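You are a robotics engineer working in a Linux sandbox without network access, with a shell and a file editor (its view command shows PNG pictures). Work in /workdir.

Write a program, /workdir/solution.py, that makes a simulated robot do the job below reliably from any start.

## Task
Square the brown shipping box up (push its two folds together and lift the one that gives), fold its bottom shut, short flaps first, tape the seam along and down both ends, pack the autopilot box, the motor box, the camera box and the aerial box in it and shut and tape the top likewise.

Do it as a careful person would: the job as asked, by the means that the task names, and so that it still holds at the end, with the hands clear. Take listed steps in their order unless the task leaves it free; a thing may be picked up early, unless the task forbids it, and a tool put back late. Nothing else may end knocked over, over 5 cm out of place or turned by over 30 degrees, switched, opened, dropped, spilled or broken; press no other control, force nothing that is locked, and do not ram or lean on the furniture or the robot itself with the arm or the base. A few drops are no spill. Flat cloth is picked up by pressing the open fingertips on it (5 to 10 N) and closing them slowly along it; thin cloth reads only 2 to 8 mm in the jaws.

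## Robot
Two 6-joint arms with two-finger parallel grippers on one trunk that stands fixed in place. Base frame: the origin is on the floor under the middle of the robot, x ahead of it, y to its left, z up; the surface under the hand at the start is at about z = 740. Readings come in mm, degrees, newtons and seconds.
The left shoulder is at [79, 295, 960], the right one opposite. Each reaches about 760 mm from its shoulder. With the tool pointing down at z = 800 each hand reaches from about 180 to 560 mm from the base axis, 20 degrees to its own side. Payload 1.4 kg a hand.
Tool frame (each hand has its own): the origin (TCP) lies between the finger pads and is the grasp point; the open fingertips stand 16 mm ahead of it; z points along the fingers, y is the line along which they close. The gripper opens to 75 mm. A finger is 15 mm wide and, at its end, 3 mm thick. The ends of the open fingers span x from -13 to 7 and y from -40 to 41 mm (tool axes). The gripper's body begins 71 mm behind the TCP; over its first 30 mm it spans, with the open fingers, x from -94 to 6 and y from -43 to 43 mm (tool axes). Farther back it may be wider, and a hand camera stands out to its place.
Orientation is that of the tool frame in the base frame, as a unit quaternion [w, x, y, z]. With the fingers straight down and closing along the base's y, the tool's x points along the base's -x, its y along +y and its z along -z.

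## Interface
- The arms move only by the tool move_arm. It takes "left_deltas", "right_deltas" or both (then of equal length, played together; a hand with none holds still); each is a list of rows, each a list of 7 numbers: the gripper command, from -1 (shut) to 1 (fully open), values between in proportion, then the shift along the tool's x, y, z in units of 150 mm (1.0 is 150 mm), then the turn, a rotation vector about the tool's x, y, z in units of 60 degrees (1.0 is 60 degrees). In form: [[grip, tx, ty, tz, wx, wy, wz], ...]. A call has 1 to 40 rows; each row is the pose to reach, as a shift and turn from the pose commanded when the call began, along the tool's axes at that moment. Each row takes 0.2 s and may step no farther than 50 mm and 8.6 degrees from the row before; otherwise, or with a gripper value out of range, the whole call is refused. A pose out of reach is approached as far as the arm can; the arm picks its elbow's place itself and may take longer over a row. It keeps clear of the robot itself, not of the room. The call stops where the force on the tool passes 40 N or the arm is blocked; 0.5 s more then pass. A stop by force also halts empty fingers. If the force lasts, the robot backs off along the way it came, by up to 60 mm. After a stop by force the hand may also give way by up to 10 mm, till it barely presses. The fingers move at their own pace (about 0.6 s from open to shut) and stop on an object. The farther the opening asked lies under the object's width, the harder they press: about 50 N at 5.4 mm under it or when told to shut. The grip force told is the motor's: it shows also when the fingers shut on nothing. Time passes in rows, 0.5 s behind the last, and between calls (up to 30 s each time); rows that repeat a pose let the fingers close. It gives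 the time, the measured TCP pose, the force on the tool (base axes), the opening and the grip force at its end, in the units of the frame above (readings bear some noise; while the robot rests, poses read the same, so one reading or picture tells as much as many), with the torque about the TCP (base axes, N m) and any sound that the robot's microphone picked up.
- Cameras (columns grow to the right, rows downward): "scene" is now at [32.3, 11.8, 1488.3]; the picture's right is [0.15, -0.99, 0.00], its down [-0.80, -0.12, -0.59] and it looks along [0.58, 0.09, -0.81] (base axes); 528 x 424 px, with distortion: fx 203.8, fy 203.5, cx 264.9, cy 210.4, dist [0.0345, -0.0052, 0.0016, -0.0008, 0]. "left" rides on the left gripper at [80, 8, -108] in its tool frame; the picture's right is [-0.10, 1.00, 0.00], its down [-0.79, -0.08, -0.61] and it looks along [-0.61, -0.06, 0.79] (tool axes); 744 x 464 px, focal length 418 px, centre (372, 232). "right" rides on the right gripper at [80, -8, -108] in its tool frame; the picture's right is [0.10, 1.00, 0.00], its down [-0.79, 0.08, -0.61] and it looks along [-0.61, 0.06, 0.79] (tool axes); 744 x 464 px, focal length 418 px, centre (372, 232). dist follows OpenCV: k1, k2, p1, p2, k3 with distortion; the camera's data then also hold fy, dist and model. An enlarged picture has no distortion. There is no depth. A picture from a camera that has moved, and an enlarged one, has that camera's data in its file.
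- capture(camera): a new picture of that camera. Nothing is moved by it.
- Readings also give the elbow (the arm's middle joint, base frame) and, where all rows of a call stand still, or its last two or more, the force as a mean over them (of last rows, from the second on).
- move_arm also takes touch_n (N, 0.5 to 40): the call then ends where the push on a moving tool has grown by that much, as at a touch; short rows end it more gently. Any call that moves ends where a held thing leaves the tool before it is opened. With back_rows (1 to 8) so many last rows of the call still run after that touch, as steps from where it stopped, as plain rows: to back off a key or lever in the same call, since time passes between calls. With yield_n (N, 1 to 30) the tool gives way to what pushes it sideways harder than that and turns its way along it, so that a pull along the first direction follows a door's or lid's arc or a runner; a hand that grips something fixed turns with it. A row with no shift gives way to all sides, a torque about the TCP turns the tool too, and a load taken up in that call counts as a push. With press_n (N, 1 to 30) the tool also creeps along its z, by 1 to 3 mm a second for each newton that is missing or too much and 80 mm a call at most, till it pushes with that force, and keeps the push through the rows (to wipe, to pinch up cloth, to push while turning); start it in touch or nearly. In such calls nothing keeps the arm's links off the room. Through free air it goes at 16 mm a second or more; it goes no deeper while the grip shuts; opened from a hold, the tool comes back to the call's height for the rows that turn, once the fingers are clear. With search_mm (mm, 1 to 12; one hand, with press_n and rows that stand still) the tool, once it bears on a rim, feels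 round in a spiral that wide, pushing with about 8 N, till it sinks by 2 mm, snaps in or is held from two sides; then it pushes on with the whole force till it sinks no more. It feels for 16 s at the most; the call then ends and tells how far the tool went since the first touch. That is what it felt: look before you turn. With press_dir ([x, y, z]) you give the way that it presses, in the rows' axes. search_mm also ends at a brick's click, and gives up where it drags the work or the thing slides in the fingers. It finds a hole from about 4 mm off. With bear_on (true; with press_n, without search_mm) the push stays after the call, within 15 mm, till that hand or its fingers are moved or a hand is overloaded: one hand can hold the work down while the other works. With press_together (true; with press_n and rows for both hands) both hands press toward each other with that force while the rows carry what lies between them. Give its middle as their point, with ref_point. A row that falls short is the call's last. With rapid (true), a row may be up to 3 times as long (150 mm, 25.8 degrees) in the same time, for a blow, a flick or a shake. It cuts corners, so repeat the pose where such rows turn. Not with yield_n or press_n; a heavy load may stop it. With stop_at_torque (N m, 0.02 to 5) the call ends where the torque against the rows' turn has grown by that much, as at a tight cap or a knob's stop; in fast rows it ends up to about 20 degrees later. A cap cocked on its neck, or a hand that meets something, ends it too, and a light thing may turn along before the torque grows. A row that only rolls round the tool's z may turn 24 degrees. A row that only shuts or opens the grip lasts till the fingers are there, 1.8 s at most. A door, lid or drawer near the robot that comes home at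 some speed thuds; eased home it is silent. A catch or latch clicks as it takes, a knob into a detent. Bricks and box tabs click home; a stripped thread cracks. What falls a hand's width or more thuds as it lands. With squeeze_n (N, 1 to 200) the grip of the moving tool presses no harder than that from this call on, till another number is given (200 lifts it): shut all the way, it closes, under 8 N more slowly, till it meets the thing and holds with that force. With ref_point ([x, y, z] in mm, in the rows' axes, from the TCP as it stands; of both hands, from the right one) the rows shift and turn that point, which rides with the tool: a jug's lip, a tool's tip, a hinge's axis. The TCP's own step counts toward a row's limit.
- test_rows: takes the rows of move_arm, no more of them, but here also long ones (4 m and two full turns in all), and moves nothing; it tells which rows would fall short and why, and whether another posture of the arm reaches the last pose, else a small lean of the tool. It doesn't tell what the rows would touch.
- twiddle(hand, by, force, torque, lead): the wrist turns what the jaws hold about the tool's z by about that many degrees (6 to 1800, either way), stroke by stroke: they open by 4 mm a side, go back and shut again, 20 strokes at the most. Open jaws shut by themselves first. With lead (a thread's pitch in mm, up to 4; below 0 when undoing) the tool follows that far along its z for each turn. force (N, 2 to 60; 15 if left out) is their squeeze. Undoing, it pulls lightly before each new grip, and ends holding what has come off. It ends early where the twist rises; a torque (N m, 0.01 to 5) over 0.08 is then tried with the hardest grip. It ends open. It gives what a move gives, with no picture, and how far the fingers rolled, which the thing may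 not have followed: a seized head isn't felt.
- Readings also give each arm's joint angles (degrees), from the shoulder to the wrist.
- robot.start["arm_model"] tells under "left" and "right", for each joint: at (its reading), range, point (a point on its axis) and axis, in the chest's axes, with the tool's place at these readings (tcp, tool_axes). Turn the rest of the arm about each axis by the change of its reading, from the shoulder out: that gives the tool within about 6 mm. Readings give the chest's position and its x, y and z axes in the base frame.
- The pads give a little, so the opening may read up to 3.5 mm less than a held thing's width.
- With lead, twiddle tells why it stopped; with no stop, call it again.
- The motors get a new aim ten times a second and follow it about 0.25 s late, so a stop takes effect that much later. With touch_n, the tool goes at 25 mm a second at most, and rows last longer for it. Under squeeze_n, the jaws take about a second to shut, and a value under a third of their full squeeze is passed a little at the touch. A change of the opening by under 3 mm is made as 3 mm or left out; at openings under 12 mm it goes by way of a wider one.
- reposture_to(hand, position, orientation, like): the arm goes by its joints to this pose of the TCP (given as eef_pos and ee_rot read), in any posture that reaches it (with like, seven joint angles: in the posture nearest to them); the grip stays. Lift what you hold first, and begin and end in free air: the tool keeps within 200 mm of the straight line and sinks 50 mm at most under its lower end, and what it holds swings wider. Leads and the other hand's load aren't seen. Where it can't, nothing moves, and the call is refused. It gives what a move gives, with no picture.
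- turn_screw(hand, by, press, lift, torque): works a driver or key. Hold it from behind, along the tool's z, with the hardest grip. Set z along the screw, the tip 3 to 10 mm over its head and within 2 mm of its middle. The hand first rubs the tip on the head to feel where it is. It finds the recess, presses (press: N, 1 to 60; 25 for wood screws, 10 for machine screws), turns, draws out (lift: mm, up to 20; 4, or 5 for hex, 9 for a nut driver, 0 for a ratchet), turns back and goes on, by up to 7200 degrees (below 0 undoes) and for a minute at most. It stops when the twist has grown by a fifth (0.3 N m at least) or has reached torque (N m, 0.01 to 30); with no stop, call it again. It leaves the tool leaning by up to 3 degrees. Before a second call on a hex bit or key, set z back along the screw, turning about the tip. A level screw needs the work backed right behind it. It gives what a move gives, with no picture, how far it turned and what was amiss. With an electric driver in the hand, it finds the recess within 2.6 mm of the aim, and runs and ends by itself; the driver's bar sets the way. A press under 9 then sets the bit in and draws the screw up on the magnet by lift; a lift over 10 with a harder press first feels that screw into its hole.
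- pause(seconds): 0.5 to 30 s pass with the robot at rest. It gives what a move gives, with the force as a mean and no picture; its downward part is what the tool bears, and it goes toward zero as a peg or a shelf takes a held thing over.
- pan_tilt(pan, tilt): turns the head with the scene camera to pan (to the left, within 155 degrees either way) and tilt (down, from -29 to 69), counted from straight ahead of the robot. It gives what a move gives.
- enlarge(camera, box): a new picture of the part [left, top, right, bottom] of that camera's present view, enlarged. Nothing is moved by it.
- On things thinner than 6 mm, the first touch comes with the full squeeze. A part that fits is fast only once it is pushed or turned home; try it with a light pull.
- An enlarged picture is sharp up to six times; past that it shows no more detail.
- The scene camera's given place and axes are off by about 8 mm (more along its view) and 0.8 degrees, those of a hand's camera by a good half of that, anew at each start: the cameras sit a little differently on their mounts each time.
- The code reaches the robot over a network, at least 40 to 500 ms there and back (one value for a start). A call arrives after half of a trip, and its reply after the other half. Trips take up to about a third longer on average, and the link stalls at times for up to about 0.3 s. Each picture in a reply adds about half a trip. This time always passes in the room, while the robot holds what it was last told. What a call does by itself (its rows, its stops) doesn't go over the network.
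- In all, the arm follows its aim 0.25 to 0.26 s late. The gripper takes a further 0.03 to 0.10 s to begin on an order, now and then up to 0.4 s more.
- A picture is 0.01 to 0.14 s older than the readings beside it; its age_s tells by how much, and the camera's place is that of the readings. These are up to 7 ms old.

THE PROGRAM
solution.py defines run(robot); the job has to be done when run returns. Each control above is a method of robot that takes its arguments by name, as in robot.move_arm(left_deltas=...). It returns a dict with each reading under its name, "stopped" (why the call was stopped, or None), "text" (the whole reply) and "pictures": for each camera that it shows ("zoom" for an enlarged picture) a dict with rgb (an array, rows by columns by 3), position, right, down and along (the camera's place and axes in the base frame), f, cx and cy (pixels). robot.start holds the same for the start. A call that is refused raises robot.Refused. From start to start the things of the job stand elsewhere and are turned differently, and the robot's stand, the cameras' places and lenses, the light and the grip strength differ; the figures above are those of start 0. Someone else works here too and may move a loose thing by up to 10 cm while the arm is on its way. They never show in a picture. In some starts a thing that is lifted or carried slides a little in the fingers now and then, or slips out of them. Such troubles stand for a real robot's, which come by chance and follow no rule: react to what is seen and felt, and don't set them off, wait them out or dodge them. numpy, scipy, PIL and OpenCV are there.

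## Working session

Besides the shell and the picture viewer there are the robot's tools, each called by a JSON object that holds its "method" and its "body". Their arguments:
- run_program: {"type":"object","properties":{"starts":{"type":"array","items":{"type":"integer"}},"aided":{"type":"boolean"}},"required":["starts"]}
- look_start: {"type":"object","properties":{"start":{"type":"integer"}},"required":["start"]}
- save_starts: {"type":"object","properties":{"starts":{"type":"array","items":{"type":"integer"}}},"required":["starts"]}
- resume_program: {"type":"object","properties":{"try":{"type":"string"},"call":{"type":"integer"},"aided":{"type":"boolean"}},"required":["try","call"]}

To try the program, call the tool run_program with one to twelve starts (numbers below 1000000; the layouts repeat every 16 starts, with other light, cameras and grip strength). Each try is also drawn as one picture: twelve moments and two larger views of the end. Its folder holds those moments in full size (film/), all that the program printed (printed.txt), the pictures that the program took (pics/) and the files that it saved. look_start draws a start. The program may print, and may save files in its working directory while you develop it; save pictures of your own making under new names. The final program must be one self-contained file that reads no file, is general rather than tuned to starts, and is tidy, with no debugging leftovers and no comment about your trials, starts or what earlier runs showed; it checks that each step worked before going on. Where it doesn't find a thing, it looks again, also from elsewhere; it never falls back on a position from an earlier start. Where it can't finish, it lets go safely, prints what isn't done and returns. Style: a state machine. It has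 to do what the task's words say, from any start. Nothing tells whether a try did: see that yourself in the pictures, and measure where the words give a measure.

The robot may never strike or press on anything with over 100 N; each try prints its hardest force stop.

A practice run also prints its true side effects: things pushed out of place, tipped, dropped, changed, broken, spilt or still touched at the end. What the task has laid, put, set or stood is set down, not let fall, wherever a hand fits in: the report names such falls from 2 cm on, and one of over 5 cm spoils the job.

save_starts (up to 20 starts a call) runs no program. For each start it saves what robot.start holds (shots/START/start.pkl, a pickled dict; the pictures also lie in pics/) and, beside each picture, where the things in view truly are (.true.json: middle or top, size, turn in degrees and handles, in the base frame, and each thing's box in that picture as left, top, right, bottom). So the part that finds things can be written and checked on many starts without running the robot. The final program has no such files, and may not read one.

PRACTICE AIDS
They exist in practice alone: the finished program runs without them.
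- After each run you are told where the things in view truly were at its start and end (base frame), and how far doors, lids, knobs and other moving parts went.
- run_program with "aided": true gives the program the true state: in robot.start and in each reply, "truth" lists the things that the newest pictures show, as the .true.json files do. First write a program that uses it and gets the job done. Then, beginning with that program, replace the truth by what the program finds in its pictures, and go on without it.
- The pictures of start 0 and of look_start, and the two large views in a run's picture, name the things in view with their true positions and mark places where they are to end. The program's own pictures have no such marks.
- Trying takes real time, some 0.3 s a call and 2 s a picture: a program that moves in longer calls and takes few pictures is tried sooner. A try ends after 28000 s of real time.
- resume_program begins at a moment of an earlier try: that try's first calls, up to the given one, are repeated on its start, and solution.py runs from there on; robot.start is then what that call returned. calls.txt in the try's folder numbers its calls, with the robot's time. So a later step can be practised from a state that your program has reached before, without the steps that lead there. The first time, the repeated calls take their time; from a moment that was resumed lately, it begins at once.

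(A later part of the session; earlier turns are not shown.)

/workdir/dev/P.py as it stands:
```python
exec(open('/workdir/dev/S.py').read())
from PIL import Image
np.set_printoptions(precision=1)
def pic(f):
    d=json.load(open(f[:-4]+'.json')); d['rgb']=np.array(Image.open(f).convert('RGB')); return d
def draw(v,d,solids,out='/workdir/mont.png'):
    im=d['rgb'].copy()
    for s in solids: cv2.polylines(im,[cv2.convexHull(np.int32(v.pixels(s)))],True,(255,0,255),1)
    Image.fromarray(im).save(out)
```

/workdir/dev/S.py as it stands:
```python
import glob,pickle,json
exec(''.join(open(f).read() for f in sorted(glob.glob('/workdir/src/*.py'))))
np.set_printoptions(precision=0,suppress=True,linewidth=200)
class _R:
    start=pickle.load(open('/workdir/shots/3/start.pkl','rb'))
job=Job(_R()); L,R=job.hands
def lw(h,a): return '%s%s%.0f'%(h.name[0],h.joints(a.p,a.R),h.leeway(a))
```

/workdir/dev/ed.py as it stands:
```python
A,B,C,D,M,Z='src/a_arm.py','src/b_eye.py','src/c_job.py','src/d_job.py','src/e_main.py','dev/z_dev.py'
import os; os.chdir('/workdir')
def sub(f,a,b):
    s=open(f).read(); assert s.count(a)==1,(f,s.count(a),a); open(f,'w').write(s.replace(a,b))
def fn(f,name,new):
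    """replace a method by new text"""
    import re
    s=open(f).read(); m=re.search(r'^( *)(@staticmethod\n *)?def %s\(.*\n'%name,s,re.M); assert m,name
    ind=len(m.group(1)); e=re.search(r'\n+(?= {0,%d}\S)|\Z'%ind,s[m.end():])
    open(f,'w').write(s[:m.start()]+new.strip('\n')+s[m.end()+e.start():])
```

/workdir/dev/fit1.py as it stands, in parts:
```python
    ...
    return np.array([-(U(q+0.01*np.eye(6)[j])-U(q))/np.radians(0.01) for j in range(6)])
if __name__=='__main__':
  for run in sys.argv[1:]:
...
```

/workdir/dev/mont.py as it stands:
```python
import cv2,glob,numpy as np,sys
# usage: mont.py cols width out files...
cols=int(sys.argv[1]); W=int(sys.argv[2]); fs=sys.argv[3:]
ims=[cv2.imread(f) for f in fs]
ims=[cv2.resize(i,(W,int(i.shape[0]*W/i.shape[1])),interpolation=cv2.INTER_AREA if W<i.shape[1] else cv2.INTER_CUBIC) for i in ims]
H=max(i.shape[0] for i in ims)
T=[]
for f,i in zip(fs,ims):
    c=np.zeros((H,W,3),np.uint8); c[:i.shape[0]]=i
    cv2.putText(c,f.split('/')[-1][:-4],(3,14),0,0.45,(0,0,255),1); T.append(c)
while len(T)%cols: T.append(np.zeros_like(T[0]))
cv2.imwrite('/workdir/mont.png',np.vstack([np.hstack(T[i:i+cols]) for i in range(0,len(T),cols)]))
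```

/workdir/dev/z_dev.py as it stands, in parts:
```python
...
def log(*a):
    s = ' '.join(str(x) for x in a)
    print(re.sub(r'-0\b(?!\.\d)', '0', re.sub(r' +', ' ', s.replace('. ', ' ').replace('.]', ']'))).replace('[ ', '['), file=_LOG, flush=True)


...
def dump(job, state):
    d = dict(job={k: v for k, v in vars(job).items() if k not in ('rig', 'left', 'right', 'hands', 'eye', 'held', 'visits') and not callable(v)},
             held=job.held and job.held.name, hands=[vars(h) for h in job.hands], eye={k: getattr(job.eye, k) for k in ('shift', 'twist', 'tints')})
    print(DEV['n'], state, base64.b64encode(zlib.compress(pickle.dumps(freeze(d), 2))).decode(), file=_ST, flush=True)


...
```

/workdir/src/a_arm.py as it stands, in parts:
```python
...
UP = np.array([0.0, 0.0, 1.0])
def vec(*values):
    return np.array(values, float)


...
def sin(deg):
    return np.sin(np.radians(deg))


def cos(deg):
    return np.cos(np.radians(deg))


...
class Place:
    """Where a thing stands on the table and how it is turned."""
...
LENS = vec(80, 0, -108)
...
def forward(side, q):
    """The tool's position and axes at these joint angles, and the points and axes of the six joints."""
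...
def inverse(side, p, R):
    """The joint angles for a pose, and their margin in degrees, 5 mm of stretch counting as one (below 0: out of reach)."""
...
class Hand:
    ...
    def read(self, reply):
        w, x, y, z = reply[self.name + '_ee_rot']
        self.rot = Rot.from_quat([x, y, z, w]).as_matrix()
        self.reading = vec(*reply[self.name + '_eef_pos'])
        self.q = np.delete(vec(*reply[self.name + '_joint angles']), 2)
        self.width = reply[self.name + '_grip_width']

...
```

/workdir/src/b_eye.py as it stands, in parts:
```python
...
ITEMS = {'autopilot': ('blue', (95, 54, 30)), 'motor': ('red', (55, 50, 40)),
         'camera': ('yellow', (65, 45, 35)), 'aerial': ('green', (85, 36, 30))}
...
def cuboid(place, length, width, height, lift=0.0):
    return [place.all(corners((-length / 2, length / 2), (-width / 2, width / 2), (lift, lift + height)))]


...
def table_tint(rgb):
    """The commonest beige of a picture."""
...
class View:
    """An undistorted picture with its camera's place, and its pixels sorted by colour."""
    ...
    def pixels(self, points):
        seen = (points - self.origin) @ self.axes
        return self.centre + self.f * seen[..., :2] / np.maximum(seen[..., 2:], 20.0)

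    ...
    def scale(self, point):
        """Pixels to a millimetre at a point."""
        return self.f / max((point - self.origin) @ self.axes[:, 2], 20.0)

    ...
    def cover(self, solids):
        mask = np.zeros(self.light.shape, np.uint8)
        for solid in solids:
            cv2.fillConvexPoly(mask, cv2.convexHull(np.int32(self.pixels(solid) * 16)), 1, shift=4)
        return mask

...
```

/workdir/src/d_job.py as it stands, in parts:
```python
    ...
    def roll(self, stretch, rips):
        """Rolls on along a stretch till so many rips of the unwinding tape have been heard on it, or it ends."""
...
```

View /workdir/mont.png

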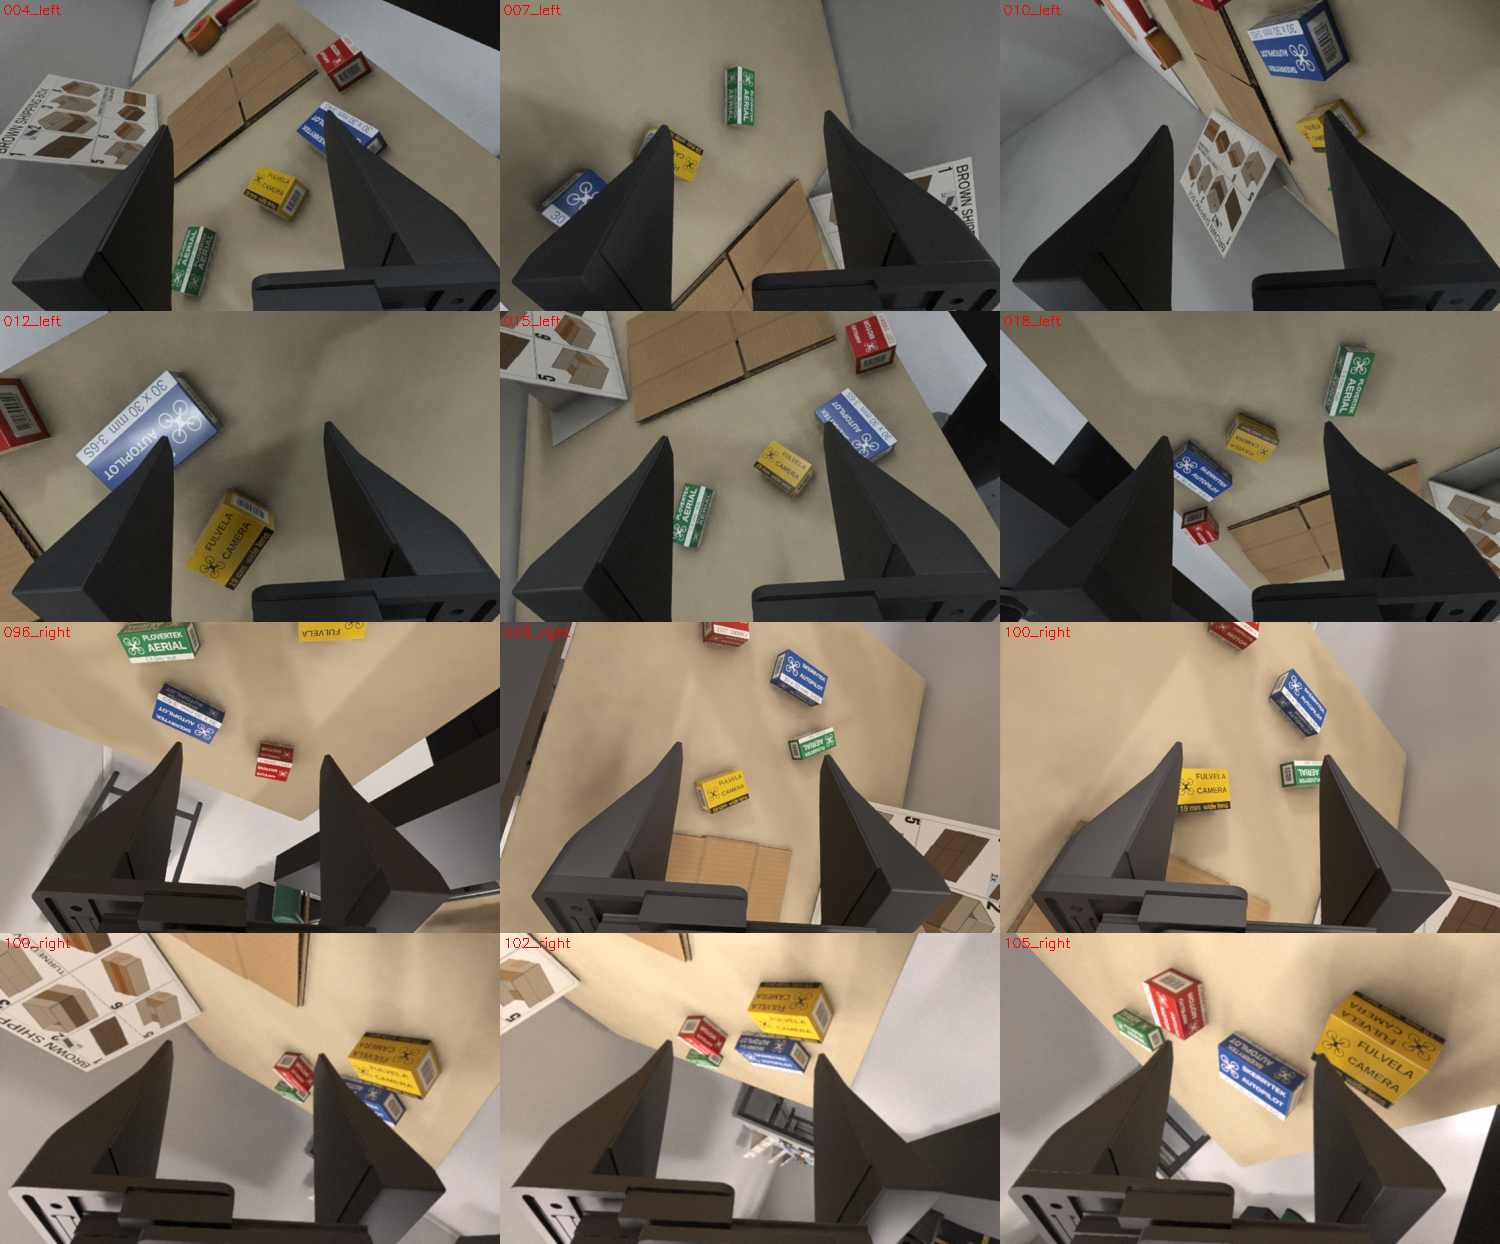

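```bash
cd /workdir; cat > dev/pnp.py <<'E'
exec(open('/workdir/dev/P.py').read())
from scipy.optimize import minimize
def solve(d,rgb,mask,tint,show=None):
    pc=dict(d['pic'],rgb=rgb); v=View(pc,tint); v.hidden=mask; o,Ax=v.origin.copy(),v.axes.copy()
    T=[t for t in d['things']]
    pts=[cuboid(Place(*t['centre'][:2],t['yaw']),*t['size'])[0] for t in T]; cols=[ITEMS[t['name'].split()[0]][0] for t in T]
    def put(x): v.origin=o+x[:3]; v.axes=Rot.from_rotvec(np.radians(x[3:])).as_matrix()@Ax
    votes=[v.votes(c,v.scale(P.mean(0))) for c,P in zip(cols,pts)]
    cen=[]
    for c,P in zip(cols,pts):
        m=cv2.morphologyEx((v.colour[c]&~mask).astype(np.uint8),cv2.MORPH_OPEN,np.ones((3,3))); ys,xs=np.nonzero(m); g=v.pixels(P.mean(0)); k=np.hypot(xs-g[0],ys-g[1])<60+50*v.scale(P.mean(0))
        if k.sum()>150: cen.append((P.mean(0),vec(xs[k].mean(),ys[k].mean())))
    if len(cen)<3: return None
    def r0(x): put(x); return np.r_[np.concatenate([v.pixels(P)-c for P,c in cen])/8,x[:3]/10,x[3:]/4]
    x=least_squares(r0,np.zeros(6),loss='soft_l1').x
    def sc(x):
        put(x); s=0
        for P,V in zip(pts,votes):
            m=v.cover([P]); s+=cv2.mean(V,m)[0]*cv2.countNonZero(m)/v.scale(P.mean(0))
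        return -s
    x=minimize(sc,x,method='Nelder-Mead',options=dict(initial_simplex=np.r_[[x],x+np.diag([6,6,6,1,1,1])],maxfev=250)).x
    lg=np.log(cv2.GaussianBlur(rgb.astype(np.float32),(0,0),0.8)+8); lin=cv2.GaussianBlur(rgb.astype(np.float32),(0,0),0.7)
    for W in (7,4,3,3):
        put(x); S=[]
        for i,P in enumerate(pts):
            px=v.pixels(P); hull=cv2.convexHull(px.astype(np.float32),returnPoints=False)[:,0]; oth=(cv2.dilate(v.cover([Q for j,Q in enumerate(pts) if j!=i]),np.ones((9,9),np.uint8))>0)|mask
            for a,b in zip(hull,np.roll(hull,-1)):
                e=px[b]-px[a]; Ln=np.linalg.norm(e); n=vec(e[1],-e[0])/Ln
                for s in np.arange(4,Ln-3,5)/Ln:
                    X=P[a]+(P[b]-P[a])*s; u=v.pixels(X)
                    if not(9<u[0]<734 and 9<u[1]<454) or oth[int(u[1]),int(u[0])]: continue
                    t=np.arange(-W-1,W+1.01,0.5); w=(u-0.5+t[:,None]*n).astype(np.float32)
                    pr=cv2.remap(lin,w[None,:,0],w[None,:,1],cv2.INTER_LINEAR)[0]; g=pr[4:]-pr[:-4]; g=np.linalg.norm(g-0.6*g.mean(1,keepdims=True),axis=1)/(pr.mean()+10)
                    k=g.argmax()
                    if g[k]>0.08 and 0<k<len(g)-1: S.append((X,n,u+n*(t[k+2]+0.25*(g[k-1]-g[k+1])/(g[k-1]-2*g[k]+g[k+1]-1e-9)),i))
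        if len(S)<40: return None
        X,N,U,I=(np.array(a) for a in zip(*S))
        def r1(x): put(x); return np.r_[np.sum((v.pixels(X)-U)*N,1),x[:3]/30,x[3:]/10]
        s=least_squares(r1,x,loss='cauchy',f_scale=0.8); x=s.x
    r=s.fun[:len(X)]; put(x)
    if show: draw(v,dict(rgb=rgb),pts,show)
    D=Rot.from_rotvec(np.radians(x[3:])).as_matrix()
    return dict(tp=o+x[:3]+D@(d['p']-o),tR=D@d['R'],n=int(np.sum(np.bincount(I[np.abs(r)<1.2],minlength=4)>8)),med=np.median(np.abs(r)),x=x)
def load(run):
    out=[]; D=pickle.load(open(f'/workdir/runs/{run}/data.pkl','rb'))
    things=list({t['name']:t for d in D for t in d['truth'] if t['name'].split()[0] in ITEMS}.values())
    for side,name in ((1,'left'),(-1,'right')):
        ims=[np.array(Image.open(f).convert('RGB')) for f in sorted(glob.glob(f'/workdir/runs/{run}/pics/*_{name}.png'))[1:]]
        mask=np.percentile([i.max(2) for i in ims],75,axis=0)<105; mask=cv2.dilate(cv2.morphologyEx(mask.astype(np.uint8),cv2.MORPH_OPEN,np.ones((5,5))),np.ones((13,13),np.uint8))>0; mask[:160]=False
        tint=np.median([table_tint(i) for i in ims],axis=0)
        for k,(d,im) in enumerate(zip([d for d in D if d['side']==side],ims)):
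            s=solve(dict(d,things=things),im,mask,tint,f'/tmp/pnp_{run}_{name}{k:02d}.png')
            if s: out.append(dict({k:v for k,v in d.items() if k not in('truth',)},**s))
    return out
if __name__=='__main__':
    import sys
    for run in sys.argv[1:]: pickle.dump(load(run),open(f'/workdir/runs/{run}/pnp.pkl','wb'))
E
time (python3 dev/pnp.py 068_start1 068_start14 & python3 dev/pnp.py 068_start2; wait)
python3 - <<'E'
exec(open('/workdir/dev/P.py').read())
for run in ('068_start1',):
    D=pickle.load(open(f'/workdir/runs/{run}/pnp.pkl','rb')); print(run,len(D))
    for d in D:
        if d['n']<3 or d['side']<0: continue
        s=d['side']; dq=inverse(s,d['tp'],d['tR'])[0]-inverse(s,d['p'],d['R'])[0]
        print(d['n'],'%.1f'%d['med'],'q',np.round(d['q']).astype(int),'dq',dq,'dp',np.round((d['tp']-d['p'])@d['R']).astype(int),'dr',np.degrees(Rot.from_matrix(d['R'].T@d['tR']).as_rotvec()))
E
```

```text
068_start1 71
4 0.6 q [ -6  38 112  76  15   5] dq [ 1.1  4.1 -5.2  3.5 -1.2  1.1] dp [-11 -13   3] dr [ 0.3  1.4 -3.2]
3 0.5 q [ 69  14 110  47 146 -30] dq [ -4.    0.9   1.5  -4.1   0.  -10.5] dp [ 9  7 23] dr [0.7 2.4 6.9]
3 0.3 q [35 46 77 72 84 16] dq [-3.5 -2.1  3.8 -0.8  0.7 -3.1] dp [ 5 27 -1] dr [ 0.1  0.5 -0.3]
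4 0.5 q [  5  14 108  48  33  80] dq [ 0.8  5.7 -5.6  5.2  1.3  0. ] dp [-12  -7  11] dr [-3.8 -0.5 -4. ]
4 0.6 q [ 25  23  69  78  90 -84] dq [-0.9  0.3  1.2  1.5 -0.2 -1.1] dp [  7 -11   7] dr [3.1 0.2 0.2]
4 0.4 q [ 30  -3 116  43  42  89] dq [ -0.9  10.6 -10.9  11.2   1.3  -2.9] dp [-21 -15   9] dr [-6.8 -1.3 -5.6]
3 0.4 q [ -2  21 121  65  15  54] dq [-1.6  4.8  0.7  4.1 -2.  -9.7] dp [-12   7  -4] dr [1.1 2.7 0.1]
3 0.5 q [13 51 76 77 28 17] dq [-2.7 -0.4 -1.8  5.2  0.7 -2.8] dp [  4   0 -22] dr [ 0.6 -0.5 -1.1]
3 0.5 q [ 49  -7 137  18  93  23] dq [-6.5  4.1  0.1 -0.8 -3.7 -7. ] dp [ 4 31 15] dr [-0.7  3.5  1.5]
3 0.5 q [ 69  22 107  61 135 -55] dq [ -6.3  -8.5  13.6 -14.4  -1.4 -10.6] dp [ 22 -20  36] dr [-1.  -2.8 -0.4]
3 0.3 q [  27  -69  167   38   98 -110] dq [-13.2  11.4   1.3  -8.3 -10.6 -11.2] dp [  8 -13  25] dr [ 3.5 -3.7  1.4]
3 0.6 q [  16   29   87   42   68 -113] dq [-0.  -1.1  3.  -0.3  0.7  1.7] dp [ -3 -16   2] dr [ 1.6  0.1 -2.3]
3 0.4 q [ 55  24 111  47 121 -25] dq [-4.   1.7  1.3 -2.8 -0.2 -5.4] dp [11  9 23] dr [1.4 1.8 2.1]
4 0.7 q [ -4  20  98  74  67 -33] dq [-2.5  1.1  2.6 -1.  -2.1 -2.5] dp [10  7 10] dr [ 3.  -0.3 -0.8]
3 0.4 q [ 55  -6 140  14 108  23] dq [-2.9  5.1 -3.9  4.6  1.2 -2.6] dp [ 3 20 11] dr [-4.8  4.9  2. ]
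3 0.5 q [ 50 -45 140  38 110 -58] dq [-6.9  1.4  4.  -3.6 -5.4 -5.8] dp [ 18 -12  21] dr [3.  1.2 1.8]
3 0.4 q [ 57 -46 158  25 132 -81] dq [-8.4  3.7  4.2 -9.3 -5.9 -8.8] dp [  5 -16  27] dr [2.7 0.1 3.2]
3 0.5 q [ 68 -15 138  33 142 -89] dq [ -6.    2.    1.5  -5.2  -2.4 -10.4] dp [ 5 -5 26] dr [ 3.1 -0.2  5.7]
4 0.3 q [   8    5  125    8   66 -113] dq [-0.   3.4 -3.1  3.9  0.4  0. ] dp [  3 -11  11] dr [ 3.7 -1.1 -1.7]
4 0.3 q [ 66 -17 124  47 133 -50] dq [-4.4  2.5  1.4 -2.8 -1.  -6.9] dp [ 9 -1 22] dr [2.3 2.7 4.6]
3 0.5 q [ 34 -18 130  45  75  -3] dq [  3.5   6.6 -12.7  15.    6.3   3.8] dp [ -5  -6 -26] dr [-5.   9.5 -2.3]
3 0.5 q [  5  15 128  23  32  63] dq [ 0.3  6.1 -6.2  5.9  0.7 -0.9] dp [-15  -3   8] dr [-3.2  1.  -3.9]
4 0.5 q [ -9 -17 153   6  19  90] dq [ 2.5  7.9 -3.7 -0.5  2.   3. ] dp [-18  -5  16] dr [-3.2 -0.6 -5.8]
3 0.5 q [ 11 -25 161   3  60 -58] dq [ -3.1  12.5   5.9 -17.6  -3.5  -2.1] dp [ 31 -12  24] dr [ 0.2 -1.6 -0.3]
3 0.6 q [ 41 -44 164   1 102 -56] dq [-11.3   7.2   3.6  -9.  -11.6  -5.7] dp [ 30 -12  22] dr [ 3.2 -0.4 -0.1]
3 0.4 q [ 55 -15 165 -11 120 -92] dq [ -8.9   8.3   2.7 -11.6  -7.5  -8.9] dp [  9 -22  28] dr [ 2.3 -2.   2.6]
3 0.4 q [  48  -58  169    6   97 -105] dq [-4.9 -5.9  7.8 -1.7 -3.1 -2.9] dp [  2 -38   2] dr [0.8 1.1 0.6]
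3 0.5 q [ 10  22 105  51  52   8] dq [-4.4  5.8  2.1 -3.3 -6.4 -6.5] dp [-4 29 14] dr [6.4 0.9 0.2]
4 0.4 q [   7   34   73   78   86 -111] dq [-0.9  0.9 -0.2  2.7 -0.9 -0.5] dp [  0 -11   5] dr [ 2.6 -2.1 -0.6]
real	1m22.014s
user	1m56.812s
sys	0m1.440s
```

```bash
cd /workdir; python3 - <<'E'
exec(open('/workdir/dev/P.py').read())
for run,side in (('068_start1',1),('068_start2',1)):
    D=pickle.load(open(f'/workdir/runs/{run}/pnp.pkl','rb')); print(run,len(D))
    for d in sorted(D,key=lambda d:d['q'][5]):
        if d['n']<4 or d['side']!=side: continue
        print('%.1f'%d['med'],'q',np.round(d['q']).astype(int),'p',np.round(d['p']).astype(int),'z',d['R'][:,2],'dp',np.round((d['tp']-d['p'])).astype(int),'dr',np.degrees(Rot.from_matrix(d['tR']@d['R'].T).as_rotvec()))
E
python3 dev/mont.py 3 500 /tmp/pnp_068_start1_left0[0-5].png
```

```text
068_start1 71
0.3 q [   8    5  125    8   66 -113] p [496 206 942] z [ 0.5 -0.5 -0.7] dp [  2   1 -16] dr [0.9 4.1 0.3]
0.4 q [   7   34   73   78   86 -111] p [476 277 920] z [-0.1 -0.1 -1. ] dp [-11   5  -5] dr [-0.6  3.4  0.5]
0.6 q [ 25  23  69  78  90 -84] p [ 447  168 1014] z [ 0.1 -0.1 -1. ] dp [-7  9 -9] dr [ 1.3  2.8 -0.3]
0.3 q [ 66 -17 124  47 133 -50] p [ 285  133 1026] z [ 0.7 -0.  -0.7] dp [ 18   9 -13] dr [ 5.6  1.4 -0.7]
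0.7 q [ -4  20  98  74  67 -33] p [331 273 923] z [-0.2 -0.4 -0.9] dp [ -7   6 -12] dr [-2.7  1.4  0.7]
0.6 q [ -6  38 112  76  15   5] p [318 165 935] z [-0.1 -1.  -0.2] dp [17 -4 -1] dr [-1.   3.4 -0. ]
0.5 q [  5  14 108  48  33  80] p [ 383  108 1011] z [ 0.  -0.8 -0.5] dp [ 11  -5 -13] dr [ 1.8  5.2 -0.6]
0.4 q [ 30  -3 116  43  42  89] p [ 254    8 1047] z [-0.1 -0.8 -0.6] dp [ 23  -5 -13] dr [ 6.   6.6 -0.5]
0.5 q [ -9 -17 153   6  19  90] p [ 294  164 1010] z [ 0.4 -0.9 -0.3] dp [ 19  -7 -14] dr [ 0.1  6.6 -0.5]
068_start2 66
0.5 q [  16   29   87   42   68 -112] p [536 135 916] z [ 0.2 -0.5 -0.9] dp [-3 -9 -1] dr [ 0.8  0.2 -3.1]
0.4 q [  3  16 111  45  66 -85] p [413 255 873] z [ 0.1 -0.4 -0.9] dp [-1  1  0] dr [-2.9 -0.  -2. ]
0.4 q [ 25  23  69  78  90 -84] p [ 447  170 1015] z [ 0.1 -0.1 -1. ] dp [-3 -4 -5] dr [-1.3  2.1 -2.4]
0.5 q [ 56 -46 158  24 131 -82] p [286 217 979] z [ 0.8 -0.1 -0.5] dp [  7 -10  -2] dr [ 5.1  3.6 -3.4]
0.2 q [  9 -17 148   3  94 -75] p [397 305 930] z [ 0.7 -0.  -0.7] dp [  5   2 -21] dr [-2.2  1.2 -3.8]
0.5 q [  6  33  81  63  73 -48] p [452 241 892] z [ 0.  -0.3 -1. ] dp [ 5 -7  2] dr [-0.7  1.2 -2.2]
0.6 q [ 50  38  82  67 131 -36] p [397 101 924] z [ 0.5  0.5 -0.8] dp [  7   0 -14] dr [ 2.7  5.5 -0.6]
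0.4 q [ 69  14 109  48 147 -30] p [313  66 984] z [ 0.8  0.2 -0.5] dp [  9   2 -12] dr [ 3.3  4.5 -1.2]
0.3 q [ 55  24 111  47 121 -25] p [313 115 867] z [ 0.4  0.3 -0.9] dp [  3   3 -10] dr [ 1.1  4.5 -1.2]
0.6 q [ 14 -10 124  54  94  -4] p [284 258 929] z [ 0.2  0.  -1. ] dp [ 0 -8  5] dr [ 0.3  2.7 -2.5]
0.4 q [ 14  -2 120  42  69  25] p [329 154 942] z [ 0.2 -0.4 -0.9] dp [  3 -11   4] dr [ 1.5  1.8 -2.4]
0.5 q [ 20  -3 129  36  72  30] p [294 139 901] z [ 0.2 -0.4 -0.9] dp [-3 -5 -5] dr [ 0.3 -0.1 -2. ]
0.5 q [ 18  -4 143  12  73  35] p [310 143 865] z [ 0.4 -0.4 -0.8] dp [ 2 -2 -3] dr [ 1.1  0.8 -3. ]
0.5 q [  4 -14 160  -8  39  68] p [278 128 926] z [ 0.4 -0.8 -0.5] dp [ 1 -5 -3] dr [ 0.9 -1.6 -2.3]
0.5 q [ 64  27  82  69 114  73] p [254 -36 932] z [ 0.4  0.1 -0.9] dp [  1   7 -13] dr [ 2.5  3.5 -2.1]
0.3 q [ 28 -15 134  22  72  74] p [305  66 974] z [ 0.4 -0.6 -0.7] dp [ 1  2 -5] dr [ 0.3  0.6 -3.1]
0.6 q [ -9 -15 153   2  29  80] p [314 173 979] z [ 0.4 -0.8 -0.4] dp [-3 -2 20] dr [-0.3  0.3 -1.3]
```

View /workdir/mont.png

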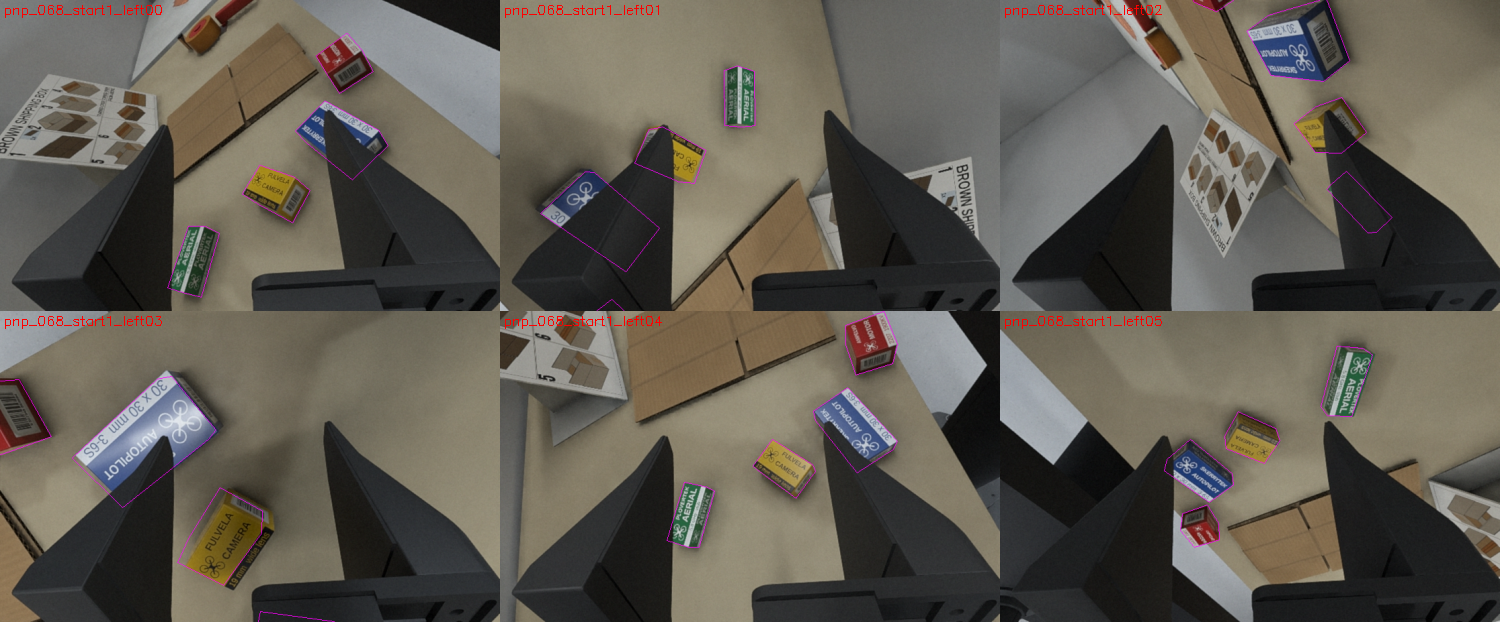

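```bash
cd /workdir; python3 - <<'E'
exec(open('/workdir/dev/ed.py').read())
sub('dev/pnp.py',"med=np.median(np.abs(r)),x=x)","med=np.median(np.abs(r)),x=x,obs=(X,N,U,I,r),o=o,Ax=Ax)")
E
(python3 dev/pnp.py 068_start1 068_start14 & python3 dev/pnp.py 068_start2; wait)
cat > dev/fit3.py <<'E'
exec(open('/workdir/dev/P.py').read())
np.set_printoptions(precision=1)
def tau(side,q):
    p,R,P,Ax=forward(side,q); parts=[(1.3,(P[1]+P[2])/2,2),(0.9,(P[2]+P[3])/2,3),(0.45,(P[3]+P[4])/2,4),(0.4,P[4]+R@[20,0,20],5),(0.7,p+R@[-40,0,-100],6),(0.1,p+R@LENS,6)]
    return np.array([sum(Ax[j]@np.cross((c-P[j])/1000,-UP*9.81*m) for m,c,n in parts if j<n) for j in range(6)])
def data(run,side):
    D=[d for d in pickle.load(open(f'/workdir/runs/{run}/pnp.pkl','rb')) if d['side']==side and d['n']>=3 and d['med']<0.75]
    for d in D:
        d['qi']=inverse(side,d['p'],d['R'])[0]; d['tau']=tau(side,d['qi'])
        X,N,U,I,r=d['obs']; k=np.abs(r)<1.5; X,N,U=X[k],N[k],U[k]; f=d['pic']['f']; c=vec(372,232)
        def res(y):
            Dm=Rot.from_rotvec(np.radians(y[3:6])).as_matrix(); o=d['tp']+y[:3]+Dm@d['tR']@d['R'].T@(d['o']-d['p']); s=(X-o)@(Dm@d['tR']@d['R'].T@d['Ax'])
            return np.sum((c+f*(1+y[6]/100)*s[:,:2]/s[:,2:]-U)*N,1)
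        J=np.column_stack([(res(e*1e-3)-res(e*0))/1e-3 for e in np.eye(7)]); d['W']=np.linalg.qr(J)[1]/np.sqrt(len(X))
    return D
FE={'off':lambda d:np.ones(6),'flex':lambda d:d['tau']/vec(5,5,5,1.5,1,.3),'gsign':lambda d:np.tanh(d['tau']/0.1),'dir':lambda d:np.sign(d['sent']-d['qi']),'mv':lambda d:np.tanh((d['qi']-d['q0'])/3),
 'sin':lambda d:sin(d['qi']),'cos':lambda d:cos(d['qi']),'sin2':lambda d:sin(2*d['qi']),'cos2':lambda d:cos(2*d['qi']),'gain':lambda d:(d['qi']-vec(30,10,120,30,90,0))/60}
def fit(D,side,feats,mount=True,lens=True,pr=0.15):
    F=[np.array([FE[f](d) for f in feats]).reshape(-1,6) for d in D]; n=6*len(feats)
    def errs(x):
        out=[]
        for d,Fi in zip(D,F):
            p,R=forward(side,d['qi']+np.sum(Fi*x[:n].reshape(-1,6),0))[:2]
            p=p+R@x[n:n+3]; R=R@Rot.from_rotvec(np.radians(x[n+3:n+6])).as_matrix()
            out.append(np.r_[p-d['tp'],np.degrees(Rot.from_matrix(R@d['tR'].T).as_rotvec()),x[n+6]])
        return out
    def res(x): return np.r_[np.concatenate([d['W']@e for d,e in zip(D,errs(x))]),x[:n]*pr,x[n:n+3]*0.1,x[n+3:n+6]*pr,x[n+6]*0.3]
    s=least_squares(res,np.zeros(n+7),loss='soft_l1',f_scale=1.0); E=np.array(errs(s.x))
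    px=[np.linalg.norm(d['W']@e) for d,e in zip(D,E)]
    return s.x,E,px
if __name__=='__main__':
  for run,side in (('068_start1',1),('068_start2',1),('068_start2',-1),('068_start1',-1)):
    D=data(run,side); print(run,side,len(D))
    for feats in ([],['off'],['off','flex'],['off','gsign'],['off','dir'],['off','mv'],['off','gain'],['off','sin','cos'],['off','flex','gsign']):
        x,E,px=fit(D,side,feats); n=6*len(feats)
        print('  %-22s px %.1f dp %.1f dr %.1f'%(','.join(feats),np.median(px),np.median(np.linalg.norm(E[:,:3],axis=1)),np.median(np.linalg.norm(E[:,3:6],axis=1))),*x[:n].reshape(-1,6),x[n:])
E
python3 dev/fit3.py
```

```text
068_start1 1 29
                         px 22.5 dp 30.2 dr 4.5 [ 9.2 15.1  9.1  3.9 -0.7  2.2  4.8]
  off                    px 4.9 dp 14.2 dr 2.9 [-2.8 -0.8  0.3  4.4 -0.7 -1.6] [-4.6  2.9 11.4 -1.1 -0.3  0.6  1.2]
  off,flex               px 3.4 dp 11.2 dr 2.7 [-2.5 -0.  -0.3  5.9 -0.5 -1.5] [ 0.  -0.4 -1.5  2.6  1.5 -0.9] [-6.6  2.8 20.5 -1.3  0.1  0.5 -0.6]
  off,gsign              px 4.1 dp 14.4 dr 2.8 [-2.5 -1.9  0.4  3.9 -0.5 -1.4] [0.  0.  0.4 0.9 0.3 0. ] [-10.3   2.8  22.7  -0.8  -0.1   0.5  -1.8]
  off,dir                px 4.0 dp 14.2 dr 2.7 [-2.3 -0.5 -0.3  4.8 -0.  -1.4] [-0.1 -0.6 -0.2 -0.4  0.1 -0.2] [-5.7  2.4 14.3 -0.5 -0.7  0.6  0.7]
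  off,mv                 px 4.3 dp 11.9 dr 2.6 [-2.3 -0.1 -0.7  4.9 -0.2 -1.4] [-0.2 -0.3  0.2 -0.1  0.1  0. ] [-7.   2.1 14.4 -0.8 -0.4  0.7 -0.2]
  off,gain               px 3.4 dp 14.1 dr 2.9 [-2.3  1.9 -3.9  7.6 -0.4 -1.5] [-1.1 -0.8  0.2 -1.4 -0.4 -0. ] [-3.2  2.6 11.9 -1.3 -0.3  0.6  1. ]
  off,sin,cos            px 3.0 dp 11.9 dr 2.7 [ 1.9 -0.5 -1.8  5.4  0.6 -1.4] [-3.1 -1.5 -0.7 -0.4 -1.2  0.4] [-3.5  2.   0.6  1.3  0.1 -1.2] [-4.8  3.4 13.5 -0.7 -0.4  0.3  0.6]
  off,flex,gsign         px 3.3 dp 10.3 dr 3.0 [-2.3 -0.3 -0.3  5.3 -0.3 -1.4] [-0.  -0.7 -0.7  1.8  0.1 -5.9] [-0.   0.6 -0.3  0.1  0.4  2.3] [-6.8  3.2 19.2 -1.  -0.1  0.4 -0.2]
068_start2 1 31
                         px 9.1 dp 29.2 dr 3.1 [ 16.7   3.3 -17.3   2.   -0.5   2.7   8.3]
  off                    px 2.8 dp 10.7 dr 2.5 [-1.5  0.4 -0.1  1.1 -3.3 -2. ] [-5.3  1.   5.7 -0.2  0.1  1.7 -0.5]
  off,flex               px 2.3 dp 9.6 dr 2.2 [-1.6  1.  -0.6  1.9 -3.4 -1.9] [-0.  -0.1 -0.6  1.1  0.4  0.3] [-2.6  0.7  5.9 -0.4 -0.   1.7  0. ]
  off,gsign              px 2.3 dp 11.1 dr 2.4 [-1.6  1.4 -0.2  1.3 -3.4 -1.9] [ 0.  -0.8 -0.2  0.3  0.1  0. ] [-3.8  0.3  5.6 -0.4  0.   1.7 -0.2]
  off,dir                px 2.4 dp 10.2 dr 2.4 [-1.5  0.9 -0.8  1.6 -3.2 -2. ] [-0.1 -0.   0.  -0.1 -0.1 -0. ] [-4.   0.8  5.  -0.3  0.   1.7 -0.2]
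  off,mv                 px 2.4 dp 10.6 dr 2.3 [-1.5  0.9 -0.7  1.5 -3.2 -2. ] [-0.1 -0.1  0.  -0.1 -0.1 -0.2] [-3.9  1.   5.7 -0.2 -0.1  1.7 -0.3]
  off,gain               px 2.4 dp 9.4 dr 2.2 [-1.5  1.1 -1.2  2.1 -3.3 -2. ] [-0.  -0.6 -0.3 -0.7 -0.1 -0.2] [-3.6  1.   6.1 -0.2 -0.1  1.7 -0.3]
  off,sin,cos            px 2.4 dp 9.9 dr 2.2 [-0.8 -0.  -0.4 -0.1 -3.5 -1.9] [-0.6  0.1 -1.3  1.3  0.4 -0.1] [-0.4  1.6  0.3  2.1  0.1 -0.2] [-3.   0.6  5.4 -0.3 -0.3  1.7 -0.3]
  off,flex,gsign         px 2.4 dp 9.6 dr 2.2 [-1.6  1.3 -0.3  1.8 -3.4 -1.8] [-0.  -0.1 -0.5  0.5 -0.  -3.5] [-0.  -0.3 -0.3  0.2  0.1  1.6] [-2.8  0.2  5.7 -0.5 -0.1  1.8  0. ]
068_start2 -1 34
                         px 2.6 dp 7.8 dr 0.9 [  8.4  -0.6 -10.6   0.3  -0.3   1.5   1.4]
  off                    px 2.1 dp 8.6 dr 1.1 [-0.3 -0.4  0.7 -0.5 -0.5  0.4] [  8.3  -1.5 -10.3   0.5  -0.2   0.9   1.6]
  off,flex               px 1.8 dp 7.7 dr 1.1 [-0.5 -1.7  1.8 -0.4 -0.7  0.4] [-0.   0.5 -0.8  0.8  0.6  0.6] [ 7.4 -1.4 -6.9  0.6 -0.2  0.8  1.1]
  off,gsign              px 2.1 dp 8.2 dr 1.3 [-0.3 -0.7  0.4 -0.4 -0.5  0.3] [-0.   0.3  0.4 -0.1 -0.1  0.4] [ 8.4 -1.7 -9.7  0.4 -0.4  0.9  1.5]
  off,dir                px 2.0 dp 8.2 dr 1.2 [-0.3 -0.4  0.8 -0.6 -0.6  0.4] [-0.1 -0.  -0.1 -0.   0.1  0.1] [ 7.4 -1.6 -9.8  0.5 -0.2  0.9  1.3]
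  off,mv                 px 1.7 dp 8.3 dr 1.2 [-0.3 -0.4  0.8 -0.5 -0.6  0.4] [-0.1  0.1 -0.  -0.   0.  -0. ] [  7.8  -1.6 -10.2   0.5  -0.3   0.9   1.4]
  off,gain               px 1.9 dp 7.9 dr 1.2 [-0.4 -0.7  0.7 -0.2 -0.6  0.4] [-0.3  0.3 -0.2 -0.5 -0.2 -0.1] [ 7.5 -1.5 -8.6  0.5 -0.3  0.9  1.2]
  off,sin,cos            px 1.8 dp 7.8 dr 1.2 [-0.3 -1.1  0.7 -0.1 -0.8  0.2] [-0.3  0.5  0.  -0.4  0.1 -0.2] [0.1 0.4 0.1 0.3 0.2 0.3] [ 7.2 -1.9 -8.3  0.4 -0.3  0.9  1.2]
  off,flex,gsign         px 1.9 dp 7.6 dr 1.2 [-0.5 -1.7  0.8 -0.4 -0.7  0.3] [ 0.   0.4 -0.7  0.8  0.5 -0.8] [ 0.   0.1  0.8 -0.   0.   0.6] [ 7.3 -1.5 -6.9  0.6 -0.2  0.9  1.1]
068_start1 -1 32
                         px 4.7 dp 10.6 dr 1.9 [ 3.  -6.4 -2.3 -0.2 -1.  -2.4  1.4]
  off                    px 1.4 dp 9.6 dr 1.9 [-0.5 -0.5  0.9 -0.9 -1.5 -2.3] [-2.3 -6.1  0.2  0.1  0.1 -0.4  0.1]
  off,flex               px 1.3 dp 9.8 dr 1.9 [-0.5 -1.1  1.3 -0.7 -1.5 -2.3] [-0.   0.3 -0.5  0.8  0.6  0.4] [-1.6 -5.7  1.9  0.2  0.2 -0.4  0. ]
  off,gsign              px 1.5 dp 10.1 dr 1.7 [-0.5 -0.6  0.5 -0.9 -1.5 -2.3] [-0.   0.1  0.5  0.1  0.1  0.3] [-1.9 -6.   1.   0.1  0.1 -0.4 -0.1]
  off,dir                px 1.5 dp 9.9 dr 1.8 [-0.5 -0.4  0.9 -0.9 -1.5 -2.2] [-0.   0.  -0.  -0.   0.   0.1] [-2.  -5.7 -0.1  0.2  0.1 -0.4  0.1]
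  off,mv                 px 1.4 dp 10.0 dr 1.8 [-0.5 -0.4  0.9 -1.  -1.6 -2.3] [-0.2 -0.1 -0.1 -0.  -0.1 -0.1] [-2.  -6.  -0.2  0.2  0.1 -0.4  0.1]
  off,gain               px 1.5 dp 9.9 dr 1.9 [-0.5 -0.7  0.9 -0.6 -1.5 -2.3] [-0.2  0.  -0.3 -0.5 -0.2 -0.1] [-2.2 -5.9  1.1  0.1  0.1 -0.4  0.1]
  off,sin,cos            px 1.5 dp 10.0 dr 2.0 [-1.2 -0.8  0.9 -1.5 -1.7 -2.3] [ 0.1  0.   0.2  0.2  0.1 -0.2] [ 0.8  0.2  0.2  1.   0.4 -0. ] [-2.  -5.9  1.2  0.1  0.1 -0.4  0. ]
  off,flex,gsign         px 1.3 dp 9.9 dr 1.8 [-0.5 -1.1  0.6 -0.7 -1.5 -2.3] [ 0.   0.3 -0.4  0.7  0.3 -0.1] [-0.   0.   0.6  0.   0.2  0.3] [-1.5 -5.8  1.9  0.2  0.2 -0.4  0. ]
```

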